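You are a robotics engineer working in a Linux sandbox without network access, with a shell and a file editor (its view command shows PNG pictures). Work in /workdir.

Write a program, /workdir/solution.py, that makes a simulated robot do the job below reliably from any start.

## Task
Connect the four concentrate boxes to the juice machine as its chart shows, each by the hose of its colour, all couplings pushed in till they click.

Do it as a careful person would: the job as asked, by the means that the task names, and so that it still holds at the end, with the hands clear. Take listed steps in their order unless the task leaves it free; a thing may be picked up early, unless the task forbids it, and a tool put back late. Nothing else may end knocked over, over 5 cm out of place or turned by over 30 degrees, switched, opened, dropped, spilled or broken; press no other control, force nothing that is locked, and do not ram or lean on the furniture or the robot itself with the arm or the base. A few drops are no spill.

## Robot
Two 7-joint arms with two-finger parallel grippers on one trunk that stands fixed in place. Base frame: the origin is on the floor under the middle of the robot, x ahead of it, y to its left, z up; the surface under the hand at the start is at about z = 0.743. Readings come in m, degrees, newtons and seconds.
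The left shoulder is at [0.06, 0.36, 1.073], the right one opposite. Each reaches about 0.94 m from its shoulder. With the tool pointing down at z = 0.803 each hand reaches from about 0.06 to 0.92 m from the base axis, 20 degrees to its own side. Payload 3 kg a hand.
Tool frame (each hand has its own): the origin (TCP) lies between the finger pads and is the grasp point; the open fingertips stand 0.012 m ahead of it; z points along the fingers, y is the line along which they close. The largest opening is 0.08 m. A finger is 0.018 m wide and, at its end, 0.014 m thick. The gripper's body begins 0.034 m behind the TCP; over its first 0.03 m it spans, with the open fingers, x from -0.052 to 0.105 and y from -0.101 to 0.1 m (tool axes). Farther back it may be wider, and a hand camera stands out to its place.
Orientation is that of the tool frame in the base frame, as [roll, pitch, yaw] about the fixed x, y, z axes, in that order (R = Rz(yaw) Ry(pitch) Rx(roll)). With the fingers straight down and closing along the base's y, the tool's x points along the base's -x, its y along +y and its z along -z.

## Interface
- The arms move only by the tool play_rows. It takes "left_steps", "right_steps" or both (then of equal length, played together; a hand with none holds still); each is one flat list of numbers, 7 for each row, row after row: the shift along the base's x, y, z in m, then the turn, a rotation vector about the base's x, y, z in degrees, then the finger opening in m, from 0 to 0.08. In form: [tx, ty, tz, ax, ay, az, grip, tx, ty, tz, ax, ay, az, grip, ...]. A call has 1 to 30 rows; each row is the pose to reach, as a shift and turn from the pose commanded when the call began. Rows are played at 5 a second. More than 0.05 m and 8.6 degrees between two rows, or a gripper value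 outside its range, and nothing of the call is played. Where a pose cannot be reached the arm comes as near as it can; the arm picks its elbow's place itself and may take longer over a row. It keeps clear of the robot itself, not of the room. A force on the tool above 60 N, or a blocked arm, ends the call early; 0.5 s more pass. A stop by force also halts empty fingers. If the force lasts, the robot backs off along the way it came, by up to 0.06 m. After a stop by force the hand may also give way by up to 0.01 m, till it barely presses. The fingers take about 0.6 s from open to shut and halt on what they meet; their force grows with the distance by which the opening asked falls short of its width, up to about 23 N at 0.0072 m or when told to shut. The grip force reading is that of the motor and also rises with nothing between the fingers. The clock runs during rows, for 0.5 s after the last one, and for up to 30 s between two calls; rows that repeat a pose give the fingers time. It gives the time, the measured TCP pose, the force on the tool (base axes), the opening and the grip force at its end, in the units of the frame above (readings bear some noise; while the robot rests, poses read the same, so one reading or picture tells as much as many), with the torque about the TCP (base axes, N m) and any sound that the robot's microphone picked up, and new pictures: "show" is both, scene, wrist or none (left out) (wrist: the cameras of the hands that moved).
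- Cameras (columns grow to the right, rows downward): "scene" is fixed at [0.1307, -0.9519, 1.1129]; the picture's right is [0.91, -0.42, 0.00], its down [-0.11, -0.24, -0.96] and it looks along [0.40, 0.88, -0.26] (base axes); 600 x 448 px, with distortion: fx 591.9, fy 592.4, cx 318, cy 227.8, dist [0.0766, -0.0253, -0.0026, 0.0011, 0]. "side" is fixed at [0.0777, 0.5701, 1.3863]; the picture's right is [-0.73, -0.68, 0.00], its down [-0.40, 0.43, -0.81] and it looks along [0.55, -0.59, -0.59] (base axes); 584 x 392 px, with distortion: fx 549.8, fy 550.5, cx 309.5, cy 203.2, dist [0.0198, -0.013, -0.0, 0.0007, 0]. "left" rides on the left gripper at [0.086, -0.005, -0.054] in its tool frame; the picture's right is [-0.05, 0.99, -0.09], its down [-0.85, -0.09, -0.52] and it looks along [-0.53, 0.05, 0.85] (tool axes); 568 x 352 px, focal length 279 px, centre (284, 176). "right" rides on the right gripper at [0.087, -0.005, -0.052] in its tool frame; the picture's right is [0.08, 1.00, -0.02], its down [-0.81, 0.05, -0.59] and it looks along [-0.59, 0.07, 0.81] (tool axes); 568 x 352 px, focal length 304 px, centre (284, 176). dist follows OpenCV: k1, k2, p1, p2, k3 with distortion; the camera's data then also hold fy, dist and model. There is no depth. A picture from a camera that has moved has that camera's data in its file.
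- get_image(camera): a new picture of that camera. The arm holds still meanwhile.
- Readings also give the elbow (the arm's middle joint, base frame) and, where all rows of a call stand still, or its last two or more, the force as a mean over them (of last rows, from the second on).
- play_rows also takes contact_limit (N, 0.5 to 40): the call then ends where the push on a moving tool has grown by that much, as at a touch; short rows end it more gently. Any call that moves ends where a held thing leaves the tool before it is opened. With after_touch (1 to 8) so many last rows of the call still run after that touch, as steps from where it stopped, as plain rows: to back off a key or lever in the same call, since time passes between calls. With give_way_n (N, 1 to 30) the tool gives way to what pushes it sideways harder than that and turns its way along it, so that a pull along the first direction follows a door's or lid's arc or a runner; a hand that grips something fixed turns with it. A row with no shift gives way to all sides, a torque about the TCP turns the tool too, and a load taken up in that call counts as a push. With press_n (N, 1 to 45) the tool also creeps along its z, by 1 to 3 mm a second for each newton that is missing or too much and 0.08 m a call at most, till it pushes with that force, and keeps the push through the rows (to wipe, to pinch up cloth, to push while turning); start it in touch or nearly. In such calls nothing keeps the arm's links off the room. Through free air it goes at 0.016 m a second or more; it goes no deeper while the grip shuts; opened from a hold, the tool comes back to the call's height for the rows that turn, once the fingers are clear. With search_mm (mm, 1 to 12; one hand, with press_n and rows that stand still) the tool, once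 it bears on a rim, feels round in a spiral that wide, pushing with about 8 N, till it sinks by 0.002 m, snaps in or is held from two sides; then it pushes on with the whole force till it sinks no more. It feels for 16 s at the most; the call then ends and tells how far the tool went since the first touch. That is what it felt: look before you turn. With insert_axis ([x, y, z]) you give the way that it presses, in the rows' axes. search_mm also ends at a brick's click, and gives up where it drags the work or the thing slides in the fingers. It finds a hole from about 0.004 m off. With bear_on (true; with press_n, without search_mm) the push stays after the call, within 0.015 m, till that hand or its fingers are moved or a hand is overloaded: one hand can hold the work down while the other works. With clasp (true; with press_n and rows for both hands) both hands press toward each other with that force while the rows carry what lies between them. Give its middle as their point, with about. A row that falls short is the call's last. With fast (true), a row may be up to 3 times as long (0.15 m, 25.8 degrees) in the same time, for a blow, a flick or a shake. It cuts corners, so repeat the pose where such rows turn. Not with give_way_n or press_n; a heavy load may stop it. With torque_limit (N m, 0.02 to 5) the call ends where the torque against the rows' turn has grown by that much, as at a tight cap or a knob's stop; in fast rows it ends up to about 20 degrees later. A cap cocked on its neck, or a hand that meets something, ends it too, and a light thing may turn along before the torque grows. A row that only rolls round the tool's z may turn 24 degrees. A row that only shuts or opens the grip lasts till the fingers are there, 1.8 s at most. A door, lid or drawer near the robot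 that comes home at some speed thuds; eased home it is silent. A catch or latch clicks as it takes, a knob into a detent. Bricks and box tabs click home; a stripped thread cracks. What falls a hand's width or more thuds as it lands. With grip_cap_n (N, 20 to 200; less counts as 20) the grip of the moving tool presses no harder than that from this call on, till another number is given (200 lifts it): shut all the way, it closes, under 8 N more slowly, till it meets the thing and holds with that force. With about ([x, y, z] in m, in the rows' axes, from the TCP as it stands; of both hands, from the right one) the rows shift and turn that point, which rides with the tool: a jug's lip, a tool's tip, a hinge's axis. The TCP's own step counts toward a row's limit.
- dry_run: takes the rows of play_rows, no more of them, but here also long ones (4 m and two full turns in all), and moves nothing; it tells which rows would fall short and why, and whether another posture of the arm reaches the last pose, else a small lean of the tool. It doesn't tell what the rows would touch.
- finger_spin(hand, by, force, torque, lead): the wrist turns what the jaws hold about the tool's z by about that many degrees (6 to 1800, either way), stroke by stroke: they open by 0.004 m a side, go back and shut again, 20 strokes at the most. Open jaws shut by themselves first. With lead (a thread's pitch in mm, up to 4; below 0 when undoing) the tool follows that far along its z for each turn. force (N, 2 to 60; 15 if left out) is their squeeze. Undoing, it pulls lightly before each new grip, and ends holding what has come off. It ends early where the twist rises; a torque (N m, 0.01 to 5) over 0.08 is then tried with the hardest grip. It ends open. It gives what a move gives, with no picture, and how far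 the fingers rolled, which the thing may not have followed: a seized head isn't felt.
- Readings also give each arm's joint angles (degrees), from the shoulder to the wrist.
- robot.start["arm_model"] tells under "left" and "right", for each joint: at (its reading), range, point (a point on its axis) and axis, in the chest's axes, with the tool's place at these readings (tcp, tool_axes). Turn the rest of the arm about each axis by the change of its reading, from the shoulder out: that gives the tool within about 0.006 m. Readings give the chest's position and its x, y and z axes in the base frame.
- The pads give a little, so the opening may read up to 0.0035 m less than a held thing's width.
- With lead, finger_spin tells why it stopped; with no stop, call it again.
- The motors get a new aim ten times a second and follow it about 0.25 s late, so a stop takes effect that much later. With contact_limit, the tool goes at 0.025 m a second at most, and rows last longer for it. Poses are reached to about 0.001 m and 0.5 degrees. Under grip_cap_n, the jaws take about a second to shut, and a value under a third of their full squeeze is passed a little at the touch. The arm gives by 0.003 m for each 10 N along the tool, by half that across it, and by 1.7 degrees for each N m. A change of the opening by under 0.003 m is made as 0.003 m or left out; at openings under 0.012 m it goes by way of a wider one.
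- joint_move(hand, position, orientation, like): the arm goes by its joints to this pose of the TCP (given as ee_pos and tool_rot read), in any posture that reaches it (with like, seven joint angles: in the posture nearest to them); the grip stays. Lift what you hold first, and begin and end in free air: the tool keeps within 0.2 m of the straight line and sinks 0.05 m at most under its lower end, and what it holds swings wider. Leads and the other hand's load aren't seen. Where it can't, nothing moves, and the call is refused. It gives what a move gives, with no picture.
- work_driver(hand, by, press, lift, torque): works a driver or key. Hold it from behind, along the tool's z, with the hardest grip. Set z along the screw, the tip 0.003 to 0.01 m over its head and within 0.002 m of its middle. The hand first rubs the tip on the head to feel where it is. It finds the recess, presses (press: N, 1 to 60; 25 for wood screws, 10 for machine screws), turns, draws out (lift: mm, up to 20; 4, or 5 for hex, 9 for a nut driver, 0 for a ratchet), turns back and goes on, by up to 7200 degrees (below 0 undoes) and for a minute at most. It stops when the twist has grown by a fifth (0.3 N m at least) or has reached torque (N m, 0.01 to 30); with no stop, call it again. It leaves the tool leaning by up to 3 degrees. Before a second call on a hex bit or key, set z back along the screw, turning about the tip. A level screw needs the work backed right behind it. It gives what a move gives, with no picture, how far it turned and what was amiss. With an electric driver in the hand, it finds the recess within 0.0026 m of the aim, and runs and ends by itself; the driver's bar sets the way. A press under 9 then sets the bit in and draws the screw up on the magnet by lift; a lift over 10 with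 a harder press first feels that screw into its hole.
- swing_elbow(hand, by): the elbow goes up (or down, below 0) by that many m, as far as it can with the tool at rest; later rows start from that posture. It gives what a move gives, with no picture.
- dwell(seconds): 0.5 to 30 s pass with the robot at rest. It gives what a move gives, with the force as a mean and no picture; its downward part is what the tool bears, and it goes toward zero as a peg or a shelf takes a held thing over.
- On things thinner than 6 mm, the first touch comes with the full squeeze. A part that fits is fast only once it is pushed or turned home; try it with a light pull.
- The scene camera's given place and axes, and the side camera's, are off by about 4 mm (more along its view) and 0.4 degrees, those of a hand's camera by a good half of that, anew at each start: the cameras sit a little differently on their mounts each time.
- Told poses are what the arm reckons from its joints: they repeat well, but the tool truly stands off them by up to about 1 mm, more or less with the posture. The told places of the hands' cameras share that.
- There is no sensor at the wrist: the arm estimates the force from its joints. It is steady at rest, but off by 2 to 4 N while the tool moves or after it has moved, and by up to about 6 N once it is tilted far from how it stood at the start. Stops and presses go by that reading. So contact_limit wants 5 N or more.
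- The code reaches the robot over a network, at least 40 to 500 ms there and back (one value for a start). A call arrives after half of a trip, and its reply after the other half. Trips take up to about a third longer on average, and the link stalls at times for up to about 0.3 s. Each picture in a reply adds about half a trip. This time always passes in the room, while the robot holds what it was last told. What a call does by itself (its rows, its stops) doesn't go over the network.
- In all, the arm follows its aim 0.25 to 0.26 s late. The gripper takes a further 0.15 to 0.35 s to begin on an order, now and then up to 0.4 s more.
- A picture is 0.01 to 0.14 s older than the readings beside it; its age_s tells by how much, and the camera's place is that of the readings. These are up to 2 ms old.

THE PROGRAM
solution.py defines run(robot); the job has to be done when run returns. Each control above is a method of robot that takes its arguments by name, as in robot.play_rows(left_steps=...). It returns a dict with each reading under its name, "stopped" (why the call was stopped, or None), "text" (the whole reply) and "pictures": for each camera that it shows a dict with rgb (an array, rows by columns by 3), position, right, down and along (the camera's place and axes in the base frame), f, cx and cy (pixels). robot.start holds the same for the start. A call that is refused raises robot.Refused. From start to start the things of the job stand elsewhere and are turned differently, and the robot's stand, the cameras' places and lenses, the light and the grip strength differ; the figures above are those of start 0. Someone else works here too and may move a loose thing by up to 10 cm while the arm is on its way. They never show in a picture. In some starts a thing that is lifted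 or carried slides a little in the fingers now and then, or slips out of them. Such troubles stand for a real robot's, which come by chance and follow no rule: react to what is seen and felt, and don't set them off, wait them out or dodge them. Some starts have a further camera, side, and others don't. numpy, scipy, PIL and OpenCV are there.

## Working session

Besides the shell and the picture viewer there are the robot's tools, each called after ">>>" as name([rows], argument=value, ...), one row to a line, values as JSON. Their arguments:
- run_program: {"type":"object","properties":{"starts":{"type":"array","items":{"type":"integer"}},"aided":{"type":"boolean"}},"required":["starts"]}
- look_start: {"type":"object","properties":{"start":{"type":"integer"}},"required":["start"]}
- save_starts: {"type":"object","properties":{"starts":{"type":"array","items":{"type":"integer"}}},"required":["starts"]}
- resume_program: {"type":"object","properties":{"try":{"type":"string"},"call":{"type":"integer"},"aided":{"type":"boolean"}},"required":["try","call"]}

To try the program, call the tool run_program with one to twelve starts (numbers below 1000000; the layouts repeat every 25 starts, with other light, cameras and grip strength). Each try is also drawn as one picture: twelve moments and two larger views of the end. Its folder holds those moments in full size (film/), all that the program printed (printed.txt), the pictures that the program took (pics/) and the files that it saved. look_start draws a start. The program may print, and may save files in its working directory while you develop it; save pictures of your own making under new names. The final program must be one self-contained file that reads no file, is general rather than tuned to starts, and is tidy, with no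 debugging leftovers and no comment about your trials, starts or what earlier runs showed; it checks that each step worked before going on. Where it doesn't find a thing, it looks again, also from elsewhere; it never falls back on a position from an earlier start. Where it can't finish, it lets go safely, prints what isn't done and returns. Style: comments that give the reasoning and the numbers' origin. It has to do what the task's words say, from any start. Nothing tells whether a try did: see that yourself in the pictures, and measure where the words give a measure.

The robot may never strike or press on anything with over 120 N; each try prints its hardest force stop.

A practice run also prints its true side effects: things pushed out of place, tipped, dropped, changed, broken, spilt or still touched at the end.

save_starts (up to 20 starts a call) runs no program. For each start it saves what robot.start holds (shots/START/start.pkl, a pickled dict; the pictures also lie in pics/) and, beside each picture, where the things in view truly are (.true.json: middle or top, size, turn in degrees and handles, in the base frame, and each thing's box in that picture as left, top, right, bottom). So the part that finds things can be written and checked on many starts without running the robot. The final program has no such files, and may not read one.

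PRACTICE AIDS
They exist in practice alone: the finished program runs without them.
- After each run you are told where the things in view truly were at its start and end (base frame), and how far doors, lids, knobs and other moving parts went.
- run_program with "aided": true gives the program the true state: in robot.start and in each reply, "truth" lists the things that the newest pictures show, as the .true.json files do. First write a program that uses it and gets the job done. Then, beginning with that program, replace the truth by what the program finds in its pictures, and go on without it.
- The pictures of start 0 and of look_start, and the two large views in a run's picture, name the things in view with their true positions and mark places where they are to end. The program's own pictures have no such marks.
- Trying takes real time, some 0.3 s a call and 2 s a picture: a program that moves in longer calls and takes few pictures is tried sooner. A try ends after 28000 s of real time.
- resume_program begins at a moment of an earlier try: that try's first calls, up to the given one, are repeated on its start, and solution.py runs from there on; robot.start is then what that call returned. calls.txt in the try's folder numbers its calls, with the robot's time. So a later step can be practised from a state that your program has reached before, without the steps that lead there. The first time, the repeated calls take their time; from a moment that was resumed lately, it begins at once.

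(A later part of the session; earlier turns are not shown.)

View /workdir/view/a.png

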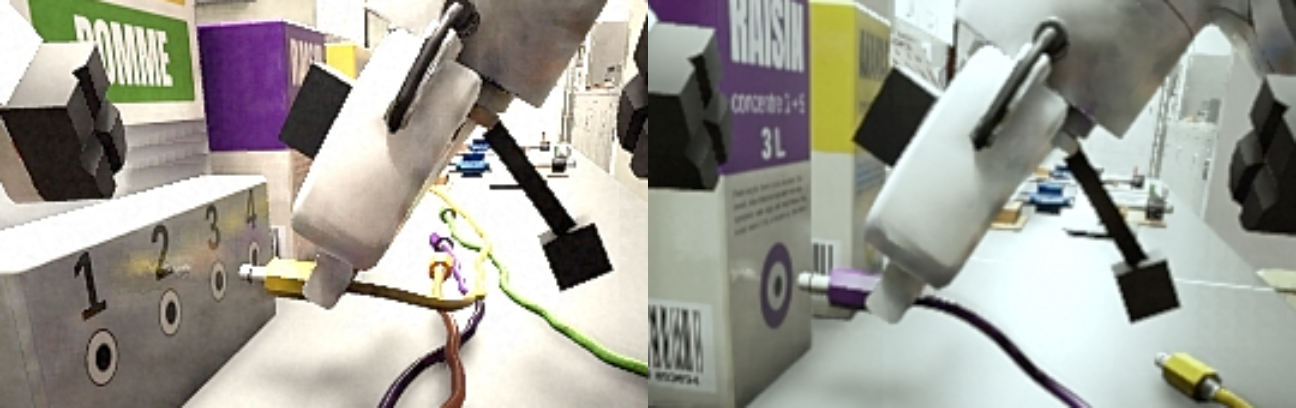

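```bash
cd /workdir; wc -l src/*.py; cat src/a_head.py src/f_grip.py
```

```text
  113 src/a_head.py
  272 src/b_see.py
  174 src/c_move.py
  204 src/d_push.py
   36 src/dev_tail.py
  289 src/e_bench.py
  159 src/f_grip.py
  233 src/g_job.py
 1480 total
"""Connect four concentrate boxes to the juice machine, each by the hose of its colour."""
import contextlib
import itertools
from dataclasses import dataclass

import cv2
import numpy as np
from scipy import ndimage
from scipy.spatial.transform import Rotation

UP = np.array([0.0, 0.0, 1.0])
HANDS = {"left": 1, "right": -1}  # the sign of y on each hand's side
COLOURS = ("orange", "yellow", "green", "purple")  # by rising hue

# Sizes of the parts in m, by triangulation from the hand cameras and by touch.
BOX_DEPTH, BOX_WIDTH, BOX_HEIGHT = 0.16, 0.105, 0.188
HOLE_HEIGHT = 0.05  # of ports and box sockets alike
HEX_LENGTH, HEX_WIDTH, NIPPLE_LENGTH = 0.030, 0.018, 0.016
HOSE_LENGTH, HOSE_WIDTH = 0.52, 0.007

# Once the machine is found, everything is reckoned in its frame: the origin lies on the table
# under the middle of the port block's face, x leads into the machine and y to the left.
PORT_Y = (0.087, 0.029, -0.029, -0.087)  # ports 1 to 4
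ROW_Z = (0.325, 0.271, 0.217, 0.163)  # chart rows 1 to 4
CHART_X = 0.046
RAIL_X, RAIL_END_Y = 0.159, 0.46  # the fixed rail behind the boxes
FOOT_X, FOOT_END_Y = 0.138, 0.178  # the machine's bolted feet stand out in front of it
EDGE_X, EDGE_Y = -0.336, 0.6  # the table's front and side edges
# Outlines on the table are rectangles: x, y, heading, half length, half width.
CABINET = np.array([0.246, 0, 0, 0.2, 0.154])
PORT_BLOCK = np.array([0.023, 0, 0, 0.023, 0.124])


# ---------------------------------------------------------------------------------- geometry

def direction(heading):
    """The level unit vector at a heading in degrees, or at each of many."""
    angle = np.radians(heading)
    return np.stack([np.cos(angle), np.sin(angle), np.zeros_like(angle)], -1)


def heading_of(vector):
    return np.degrees(np.arctan2(vector[..., 1], vector[..., 0]))


def wrap(angle, period=360):
    return (angle + period / 2) % period - period / 2


def steps(low, high, step):
    """From low to high, both included."""
    return np.arange(low, high + step / 2, step)


def ramp(value, low, high):
    return np.clip((value - low) / (high - low), 0, 1)


@dataclass
class Frame:
    """An upright frame: a place and a heading in degrees."""
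    origin: np.ndarray
    heading: float = 0.0

    @property
    def axes(self):
        return np.array([direction(self.heading), direction(self.heading + 90), UP])

    def world(self, points):
        return self.origin + np.asarray(points) @ self.axes

    def local(self, points):
        return (np.asarray(points) - self.origin) @ self.axes.T


def grid(x, y, z):
    """All points with these coordinates; two ranges and one number make a plane."""
    return np.squeeze(np.stack(np.meshgrid(x, y, z, indexing="ij"), -1))


def overhang(places, margin=0.0):
    """How far places lie beyond the table's edges, or a margin inside them."""
    beyond = np.maximum(EDGE_X - places[..., 0], np.abs(places[..., 1]) - EDGE_Y)
    return np.maximum(0, beyond + margin)


def rectangle(place, heading, back, front, half_width):
    """The outline that reaches from back to front of a place along a heading; also for arrays."""
    middle = place[..., :2] + direction(heading)[..., :2] * (front + back) / 2
    parts = (middle[..., 0], middle[..., 1], heading, (front - back) / 2, half_width)
    return np.stack(np.broadcast_arrays(*parts), -1)


def box_outline(place, heading):
    return rectangle(place, heading, -BOX_DEPTH / 2, BOX_DEPTH / 2, BOX_WIDTH / 2)


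def gap(outlines, obstacles):
    """The gap from each outline to the nearest obstacle, along the best separating axis; below 0
    where they overlap."""
    def beyond_sides(one, other):
        x, y, heading, length, width = np.moveaxis(one, -1, 0)
        dx, dy = other[..., 0] - x, other[..., 1] - y
        own, turn = np.radians(heading), np.radians(other[..., 2] - heading)
        cos, sin = np.abs(np.cos(turn)), np.abs(np.sin(turn))
        return np.maximum(
            np.abs(dx * np.cos(own) + dy * np.sin(own)) - length - other[..., 3] * cos - other[..., 4] * sin,
            np.abs(dy * np.cos(own) - dx * np.sin(own)) - width - other[..., 3] * sin - other[..., 4] * cos)

    return np.min([np.maximum(beyond_sides(outlines, obstacle), beyond_sides(obstacle, outlines))
                   for obstacle in obstacles], 0)


# ------------------------------------------------------------------------------ planning grips

# Leaning by 30 degrees, on the hexagon's rear 11 mm and with the fingertips just off the table,
# the gripper's lug stays 10 mm short of the face when the coupling is home.
PLUG_TILT, PLUG_GRIP = 30, np.array([-0.018, 0, 0.0065])
OPENING = HEX_WIDTH + 0.016  # enough for the cameras' error; any wider takes neighbours along


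@dataclass
class Grip:
    hand: str
    pose: Pose
    opening: float
    set_down: Pose = None  # only for a grip that moves an end to where it can be taken for plugging
    lift: float = 0.0


def plug_pose(hole, depth, y=0.0, z=0.0):
    """The tool pose that holds a coupling's nipple so deep in a hole."""
    return Pose(hole.world(PLUG_GRIP + [depth - NIPPLE_LENGTH - HEX_LENGTH / 2, y, z]), hole.heading, PLUG_TILT)


def tightness(bench, hand, at, heading, tilt):
    """From 0 to 1 as poses come within 3 cm of an obstacle or of the arm's limits; inf beyond."""
    margin = np.minimum(hand_room(at, heading, tilt, bench.obstacles()) - 0.006, bench.arms.access(hand, at, heading, tilt))
    return np.where(margin > 0, ramp(margin, 0.03, 0), np.inf)


def clutter(bench, colour, at, heading, half_length, half_width):
    """How many cm of hose of other colours lie in a rectangle round each place."""
    patch = grid(steps(-half_length, half_length, 0.003), steps(-half_width, half_width, 0.003), 0).reshape(-1, 3)
    points = at[:, None] * [1, 1, 0] + turned(patch, heading[:, None]) + HOSE_WIDTH * UP
    paint = ramp(paint_at(bench.views, set(COLOURS) - {colour}, points), 0.15, 0.6)
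    return 100 * paint.sum(1) * 0.003 ** 2 / HOSE_WIDTH


def is_camera_blocked(bench, end, at, heading):
    """Whether the camera of a leaning hand, 0.1 m behind it and 1 cm up, would land on another coupling."""
    camera = at - 0.1 * direction(heading)
    return np.any([np.linalg.norm(camera - coupling.origin, axis=1) < 0.028
                   for other, coupling in bench.loose.items() if other != end], 0)


def plug_trouble(bench, end, hand, place, heading, spare=0.0):
    """How awkward it is to plug couplings that lie so; above 1 it won't do."""
    arms, hole, side = bench.arms, bench.hole(end), bench.side(end)
    at = place + turned(PLUG_GRIP, heading) + PLUG_GRIP[2] * UP
    # Turning the coupling the other way round to its hole would put a loop into the hose.
    no_loop = np.abs(side * arms.unwound(hand, at, heading) - 90) < 180
    reached = arms.reserve(hand, hole.world([-0.02, 0, 0]), hole.heading, PLUG_TILT) > 0
    trouble = (0.5 + 50 * spare) * tightness(bench, hand, at, heading, PLUG_TILT) + 2 * (overhang(at) > 0)
    trouble += clutter(bench, end.colour, place, heading, 0.024 + spare, 0.031 + spare)
    trouble += is_camera_blocked(bench, end, at, heading)
    return np.where(no_loop & reached, trouble, np.inf)


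def plug_grip(bench, end, tried):
    """The grip that takes an end straight to its hole, or None. It may be a little askew, since the
    closing fingers turn the coupling into line. One that was tried before isn't tried again."""
    hole = bench.hole(end)
    coupling = bench.loose.get(end, hole)
    midway = (coupling.origin + hole.origin) / 2
    hands = sorted(HANDS, key=lambda hand: np.linalg.norm(bench.arms.shoulder(hand) - midway))
    if end not in bench.loose:
        return Grip(hands[0], plug_pose(hole, 0.006), OPENING) if end in bench.half_in else None
    for skew, hand in itertools.product((0, -10, 10, -20, 20), hands):
        pose = Pose(coupling.world(PLUG_GRIP), coupling.heading + skew, PLUG_TILT)
        place = Frame(pose.at, pose.heading).world(-PLUG_GRIP)
        is_new = all(np.linalg.norm(old.at - pose.at) > 0.008 or abs(wrap(old.heading - pose.heading)) > 14 for old in tried)
        if is_new and plug_trouble(bench, end, hand, place[None], np.array([pose.heading]), abs(skew) / 5000) < 1:
            return Grip(hand, pose, OPENING + abs(skew) / 2500)
    return None


def fingertip_drop(tilt):
    """How far the fingertips reach below the TCP."""
    return 0.012 * np.cos(np.radians(tilt)) + 0.009 * np.sin(np.radians(tilt))


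def holds(bench, end, hose):
    """Ways to take hold of an end, as (cost, index of the hose's point, skew, grip): by the hexagon
    or by the hose, also askew."""
    index = np.array([0, *range(4, min(len(hose) - 2, 35), 2)])
    seen = np.where(index, paint_at(bench.views, [end.colour], hose[None, index])[0] > 0.1, end in bench.loose)
    seen &= overhang(hose[index]) < 0.01
    along = heading_of(hose[np.maximum(index - 1, 0)] - hose[index + 1])
    for hand, tilt, flip, skew in itertools.product(HANDS, (5, PLUG_TILT), (0, 180), (0, -20, 20, -40, 40)):
        heading, opening = along + flip + skew, OPENING + abs(skew) / 1600
        at = hose[index] * [1, 1, 0] + (fingertip_drop(tilt) + 0.0005) * UP
        beside = clutter(bench, end.colour, at, heading, 0.015, opening / 2 + 0.014)
        cost = tightness(bench, hand, at, heading, tilt) + (skew / 36) ** 2 + tilt / 100 + index / 8
        cost += np.minimum(beside, 3) * np.where(index, 1.5, 0.4)
        cost += is_camera_blocked(bench, end, at, heading) * (tilt == PLUG_TILT)
        # The hexagon is tall enough to be gripped over the top of a hose that lies beside it.
        at[0, 2] += HOSE_WIDTH * (beside[0] > 0.3)
        for i in np.flatnonzero(seen & np.isfinite(cost)):
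            yield cost[i], index[i], skew, Grip(hand, Pose(at[i], heading[i], tilt), opening, lift=0.08 + index[i] / 400)


def foresee(hose, index, shift, twist):
    """For shifts of a held point of a hose: how the hose turns there, how far it is drawn along, and
    where its end comes to lie and head. The hose swings about a point 0.3 m further on. A short end
    rides along with the hand and keeps 70 % of a further twist; a long one droops and trails."""
    held, anchor = hose[index], hose[min(index + 30, len(hose) - 1)]
    turn = wrap(heading_of(held + shift - anchor) - heading_of(held - anchor))
    drawn = np.linalg.norm(held + shift - anchor, axis=1) - np.linalg.norm(held - anchor)
    trailing = wrap(heading_of(hose[0] - held - shift) - heading_of(hose[0] - held))
    end_turn = turn + 0.7 * twist + ramp(index, 10, 22) * (trailing - turn)
    place = held + shift + turned(hose[0] - held, end_turn)
    return turn + twist, drawn, place, heading_of(hose[0] - hose[1]) + end_turn


def resting_place(bench, end, hose, index, skew, grip):
    """The best pose in which to let go of a hold, and its cost."""
    moves = grid(steps(-0.21, 0.21, 0.015), steps(-0.22, 0.22, 0.02), [0] if index else [-30, 0, 30]).reshape(-1, 3)
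    shift, twist = moves * [1, 1, 0], moves[:, 2]
    turn, drawn, place, facing = foresee(hose, index, shift, twist)
    at, heading = grip.pose.at + shift, grip.pose.heading - skew + turn
    tied = end.other in bench.plugged
    cost = np.linalg.norm(shift, axis=1) / 0.2 + np.abs(twist) / 50
    cost += tightness(bench, grip.hand, at, heading, grip.pose.tilt) + overhang(place, 0.045 if tied else 0.07) / 0.012
    # A hose is too stiff to be shoved, now or later on the way back to its hole: it would spring
    # back, make a loop or push its other end over the edge.
    side = bench.side(end)
    beyond = side * place[:, 1] - max(side * hose[0, 1], side * bench.hole(end).origin[1] + 0.1)
    cost += np.maximum(drawn / 0.1, -drawn / 0.025) + np.maximum(beyond, 0) / 0.08
    start = bench.arms.unwound(grip.hand, grip.pose.at, grip.pose.heading)
    possible = (cost < 8) & (np.abs(bench.arms.unwound(grip.hand, at, heading) - start) < 150)
    possible &= np.linalg.norm(place - hose[0], axis=1) > 0.025
    if tied:
        possible &= np.linalg.norm(at - bench.hole(end.other).origin, axis=1) < HOSE_LENGTH - index / 100
    if not possible.any():
        return np.inf, None
    trouble = [plug_trouble(bench, end, hand, place[possible], facing[possible], 0.015) for hand in HANDS]
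    cost = cost[possible] + 2 * np.min(trouble, 0)
    return cost.min(), Pose(at[possible][cost.argmin()], heading[possible][cost.argmin()], grip.pose.tilt)


def freeing_grip(bench, end, tried):
    """A grip that moves an end to where it can be taken for plugging, or None. Holds like those
    tried before count as worse."""
    def doubt(pose):
        return sum(1.5 for old in tried if np.linalg.norm(old.at - pose.at) < 0.025)

    hose = bench.hose(end)
    ranked = sorted(((cost + doubt(grip.pose), *rest, grip) for cost, *rest, grip in holds(bench, end, hose)),
                    key=lambda hold: hold[0])
    best, least, kinds = None, np.inf, set()
    for cost, index, skew, grip in ranked:
        kind = (index // 4, grip.hand, np.cos(np.radians(grip.pose.heading - heading_of(hose[index] - hose[index + 1]))) > 0)
        if kind not in kinds and cost + 0.5 < least:  # hardly any move costs less than that
            kinds.add(kind)
            more, grip.set_down = resting_place(bench, end, hose, index, skew, grip)
            if cost + more < least:
                log('  hold %.2f + %.2f at %d skew %d of %d' % (cost, more, index, skew, len(hose)))  #dev
                best, least = grip, cost + more
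    return best
```

```bash
cd /workdir; cat src/g_job.py src/dev_tail.py
```

```text
# ------------------------------------------------------------------------------------- the job

def feel_table(bench):
    """Take the table's height by a light touch: grips need it to a millimetre, the cameras give three."""
    arms = bench.arms
    spots = grid(steps(-0.24, -0.12, 0.02), steps(-0.45, 0.45, 0.03), fingertip_drop(0)).reshape(-1, 3)
    headings = np.zeros(len(spots))
    cost = (tightness(bench, "left", spots, headings, 0) + np.abs(spots[:, 1] - 0.2)
            + clutter(bench, None, spots, headings, 0.03, 0.03))
    for spot in spots[np.argsort(cost)[:9:3]]:
        arms.opening["left"] = 0
        pose = Pose(spot, 0)
        touched = (bench.descend("left", pose.shifted(0.012 * UP))
                   and not arms.move("left", pose.shifted(-0.012 * UP), step=0.0015, contact_limit=6))
        error = arms.pose("left").at[2] - spot[2]
        bench.withdraw("left")
        log('table', touched, error, arms.frame.origin[2] + error)  #dev
        if touched and abs(error) < 0.006:  # any more, and it was a hose
            arms.frame = Frame(arms.frame.origin + error * UP, arms.frame.heading)
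            NOTE['machine'] = (arms.frame.origin, arms.frame.heading)  #dev
            return


def touch_down(arms, hand, pose):
    """The last of the way down, with a lighter touch; gives the distance that is left."""
    arms.move(hand, pose, step=0.003, contact_limit=7)
    return np.linalg.norm(arms.pose(hand).at - pose.at)


def holds_hexagon(arms, hand):
    return abs(arms.gap(hand) - HEX_WIDTH + 0.001) < 0.002  # the pads give by about 1 mm


def holds_any(arms, hand):
    return 0.002 < arms.gap(hand) < 0.03


def take(bench, grip):
    """Grip as planned. False if the fingers didn't get there or hold the wrong thing."""
    arms, hand = bench.arms, grip.hand
    arms.opening[hand] = grip.opening
    if not bench.descend(hand, grip.pose.shifted(0.025 * UP)):
        return False
    if touch_down(arms, hand, grip.pose) > (0.009 if grip.set_down else 0.004):
        return False
    arms.grip(hand, 0)
    return (holds_any if grip.set_down else holds_hexagon)(arms, hand)


def set_down(arms, hand, poses, lift):
    """Put what is held down at the first of some poses that it gets to, or else where it is."""
    for pose in poses:
        height = pose.at[2] + lift
        if holds_any(arms, hand) and arms.feel(hand, arms.pose(hand).upright(height), pose.upright(height)):
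            break
    else:
        pose = arms.pose(hand).at_height(pose.at[2] + HOSE_WIDTH)
    if holds_any(arms, hand) and arms.feel(hand, pose.shifted(0.025 * UP)):
        touch_down(arms, hand, pose.shifted(0.002 * UP))


def carry(arms, hand, hole, aim):
    """Bring a held coupling before a hole, over the plugged ones; the hand turns only where its
    corners, 0.14 m out, miss the machine and the boxes. False if it is held up or lost on the way."""
    held = arms.pose(hand)
    lifted, before = held.upright(0.1), plug_pose(hole, -0.03).upright(0.1)
    back = max(0, lifted.at[0] + 0.15) * ramp(abs(wrap(lifted.heading)), 15, 45)
    clear = lifted.shifted([-back, np.clip(before.at[1] - lifted.at[1], -back, back), 0])
    return (arms.feel(hand, held.shifted(0.025 * UP), lifted, clear, before, plug_pose(hole, -0.016, 0, 0.015))
            and holds_hexagon(arms, hand) and arms.feel(hand, plug_pose(hole, -0.015, *aim)))


def relax(arms, hand):
    """Take the load off a hand; the arm gives by about 0.25 mm for each newton."""
    arms.move(hand, arms.pose(hand).shifted(0.00025 * arms.force(hand)))


def push_in(arms, hand, hole, slack, aim):
    """Feel for a hole with the held coupling and push it in; a box may first slide back by its
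    slack. True once it has clicked."""
    clicks, inward = arms.heard["snap"], direction(hole.heading)

    def is_pending():
        return arms.heard["snap"] == clicks and holds_any(arms, hand)

    def depth():
        return (arms.pose(hand).at - plug_pose(hole, 0).at) @ inward

    def press(force, *path, **options):
        if is_pending():
            arms.move(hand, *path, press_n=force, insert_axis=list(inward @ arms.frame.axes), **options)
            log('  depth', hole.local(arms.pose(hand).at) - hole.local(plug_pose(hole, 0).at), arms.heard["snap"] > clicks, 'slack %.4f' % slack)  #dev

    def wiggle(force):
        # Any load from the side binds the nipple, so the hand gives way and circles about it.
        at, nipple = arms.pose(hand).at, 0.04 * inward - PLUG_GRIP[2] * UP
        circle = [Pose(at, hole.heading + 3 * np.sin(phase), PLUG_TILT + 3 * np.cos(phase))
                  for phase in np.linspace(0, 2 * np.pi, 13)]
        press(force, *circle, Pose(at, hole.heading, PLUG_TILT), give_way_n=2, about=list(nipple @ arms.frame.axes))

    def regrip(pose):
        if is_pending():
            arms.picture(hand); log('NOTE regrip')  #dev
            relax(arms, hand)
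            arms.grip(hand, 0.026)
            arms.move(hand, pose, step=0.004)
            arms.grip(hand, 0)

    arms.move(hand, plug_pose(hole, slack + 0.02, *aim), step=0.003, contact_limit=7)
    # The face may be 7 mm from where it was seen, so the depth alone proves little.
    likely, surely = min(depth() + 0.005, 0.007), slack + 0.01
    inside = None
    for force in (30, 42):  # the first search may only slide a box home against the rail
        if depth() < surely:
            press(18, hold=11, search_mm=6)
            inside = arms.pose(hand) if "sank" in str(arms.last["stopped"]) else None
        elif force == 30:
            inside = arms.pose(hand)
        if inside or depth() > likely:
            wiggle(force)
    if inside:
        # The coupling may have slid back between the fingers: push it from behind its hexagon.
        regrip(inside.shifted(-0.016 * inward))
        wiggle(42)
        regrip(inside.shifted(-0.004 * inward))
    if arms.heard["snap"] == clicks:
        arms.picture(hand)  #dev
        arms.move(hand, plug_pose(hole, -0.015), step=0.005)
    return arms.heard["snap"] > clicks


def plug(bench, end, grip):
    """Plug a held end in and let go, or else put it down: a search in vain leaves it askew in the fingers."""
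    arms, hand, hole, box = bench.arms, grip.hand, bench.hole(end), bench.boxes[end.colour]
    slack = max(hind_corner(box.origin, box.heading)[1], 0) if end.goal == "box" else 0.0
    aim, half_in = next(bench.aims[end]), end in bench.half_in
    bench.clicked.discard(end)
    if not ((half_in or carry(arms, hand, hole, aim)) and push_in(arms, hand, hole, slack, aim)):
        log('plug', end, 'NONE')  #dev
        set_down(arms, hand, [plug_pose(hole, -0.09, 0, HEX_WIDTH / 2 - HOLE_HEIGHT) if half_in else grip.pose], 0.085)
        return False
    log('plug', end, 'CLICK')  #dev
    bench.clicked.add(end)
    relax(arms, hand)
    if end.goal == "box":
        x, y, _ = hole.local(arms.pose(hand).at) - hole.local(plug_pose(hole, NIPPLE_LENGTH).at)
        bench.place_box(end.colour, Frame(hole.world([min(x, slack), y, 0]), hole.heading))
    arms.grip(hand, OPENING)
    # Where the fingers have slid forward, the gripper touches the face: it backs off before it rises.
    arms.feel(hand, arms.pose(hand).shifted(0.03 * UP - 0.04 * direction(hole.heading)))
    return True


def next_move(bench, tried):
    """The end to work on next and the grip for it. A hose that is begun gets finished. Otherwise one
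    that could fall off the table comes first, then the hindmost, to which plugged hoses would bar
    the way. Its box's end leads and draws the hose after it, where the other end would shove it."""
    def rank(end):
        begun = end.other in bench.plugged
        places = np.array([bench.hose(either)[0] for either in {end, end.other} - bench.plugged])
        setbacks = len(tried[end]) // 8 + (not begun) * (end.goal == "machine")
        setbacks += End(end.colour, "box") not in bench.plugged and not is_ready(bench, end.colour)
        return setbacks, end not in bench.half_in, not begun, -overhang(places, 0.035).max(), -places[:, 0].max(), len(tried[end])

    def is_open(end):
        pose = plug_pose(bench.hole(end), 0)
        return (end not in bench.plugged and len(tried[end]) < 16
                and {end, end.other} & {*bench.loose, *bench.hidden, *bench.half_in, *bench.plugged}
                and hand_room(pose.at, pose.heading, pose.tilt, bench.obstacles()) > 0)

    for end in sorted(filter(is_open, ENDS), key=rank):
        grip = plug_grip(bench, end, tried[end]) or freeing_grip(bench, end, tried[end])
        if grip:
            return end, grip
    return None, None


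def work_on(bench, end, grip, tried, boxes_fresh):
    """Take one end a step further, planned anew after a closer look. False if that went wrong."""
    if not bench.look_closer(grip.hand, end, grip.pose):
        tried.append(grip.pose)
        return False
    grip = plug_grip(bench, end, tried) or freeing_grip(bench, end, tried) or grip
    if end.goal == "box" and end in bench.loose and not grip.set_down:
        if not (bench.look_at_socket(grip.hand, end) or boxes_fresh):
            return False
    log('GRIP', grip)  #dev
    tried.append(grip.pose)
    worked = take(bench, grip)
    if not worked: log('take failed')  #dev
    if worked and grip.set_down:
        set_down(bench.arms, grip.hand, [grip.set_down, grip.pose], grip.lift)
    elif worked:
        worked = plug(bench, end, grip)
    bench.arms.grip(grip.hand, grip.opening)
    bench.withdraw(grip.hand)
    return worked


def connect_all(bench):
    pushes, tried = [], {end: [] for end in ENDS}
    shifts = itertools.cycle(VIEW_SHIFTS)
    shift, worked = next(shifts), False
    for turn in range(32):
        if not worked:  # whatever went wrong, a box may have been moved
            back_boxes(bench, pushes)
        bench.locate_couplings(shift)
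        if len(bench.plugged) == len(ENDS):
            return
        if turn == 0:
            feel_table(bench)
        end, grip = next_move(bench, tried)
        log('NEXT', end, grip)  #dev
        if end is None:
            shift, worked = next(shifts), False
            NOTE['idle'] = NOTE.get('idle', 0) + 1  #dev
            if NOTE['idle'] > 3: return  #dev
        else:
            worked = work_on(bench, end, grip, tried[end], boxes_fresh=not worked)


def run(robot):
    bench = Bench(Arms(robot))
    try:
        bench.locate_machine()
        connect_all(bench)
    except Unfinished as reason:
        print(f"Stopped: {reason}.")
    for end in ENDS:
        if end not in bench.plugged:
            print(f"Not done: the {end.colour} hose isn't connected to the {end.goal}.")




import sys, pickle, time
_out = sys.stdout
_log = open('log.txt', 'w', buffering=1)
_n = [0, 0]
np.set_printoptions(precision=4, suppress=True, linewidth=200)
def log(*a): print(*a, file=_log)
def trace_call(arms, paths, options, final=True):
    l = arms.last; _n[1] += 1
    extra = [x[:150] for x in l['text'].split('\n') if not x.startswith(('left', 'right', 'chest', 'clock', 'pictures', 'truth', 'stop')) or 'reach' in x[:40] or 'clear' in x[:80]]
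    options = {k: round(v) for k, v in options.items() if k not in ('insert_axis', 'about')}
    for h in paths:
        p = arms.pose(h)
        if .012 < l[h + '_finger_gap'] < .022 and l.get('truth'):
            T = [Pose(p.at, 0, 30).rotation.apply(p.rotation.inv().apply(arms.frame.local(t['centre']) - p.at)) for t in l['truth'] if 'coupling' in t['name']]
            T = [t for t in T if np.linalg.norm(t) < .04]
            if T: extra = extra + ['IN %.0f %.0f' % (T[0][0] * 1000, T[0][2] * 1000)]
        miss = np.linalg.norm(paths[h][-1].at - p.at) if len(paths[h]) and final else 0
        log(f"  c{_n[1]} t{l['clock']} {h[0]}", p.at, '%.0f %.0f %.0f' % (p.heading, p.tilt, p.roll), 'F', l[h + '_force'], 'g', l[h + '_finger_gap'], 'J', ' '.join('%d' % l[h + '_joint angles'][k] for k in (2, 4, 5, 6)),
            'MISS %.3f' % miss if miss > .004 and not l['stopped'] else '', {k: v for k, v in options.items() if k != 'insert_axis'} or '', (l['stopped'] or '').split('): ')[-1][:60], extra or '')
def trace_picture(arms, hand, reply):
    _n[0] += 1; _n[1] += 1
    log(f'  c{_n[1]} real {time.strftime("%H:%M:%S")} picture p{_n[0]:03d}_{hand}')
    pickle.dump({'pic': reply['pictures'][hand], 'truth': reply.get('truth'), 'state': {k: v for k, v in arms.last.items() if k not in ('pictures', 'truth')}, 'note': dict(NOTE)}, open(f'p{_n[0]:03d}_{hand}.pkl', 'wb'))
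NOTE = {}

Pose.__repr__ = lambda p: '(%.3f %.3f %.4f h%d t%d)' % (*p.at, wrap(p.heading), p.tilt)
End.__repr__ = lambda e: e.colour + '/' + e.goal
Grip.__repr__ = lambda g: f'{g.hand} {g.pose}' + (f' -> {g.set_down}' if g.set_down else '')
def resumed(robot, origin, heading):
    if 'arm_model' not in robot.start:
        robot.start['arm_model'] = pickle.load(open('/workdir/shots/0/start.pkl','rb'))['arm_model']
    b = Bench(Arms(robot)); b.arms.frame = Frame(np.array(origin), heading)
    for h in HANDS: b.arms.opening[h] = round(b.arms.gap(h), 3)
    return b
```

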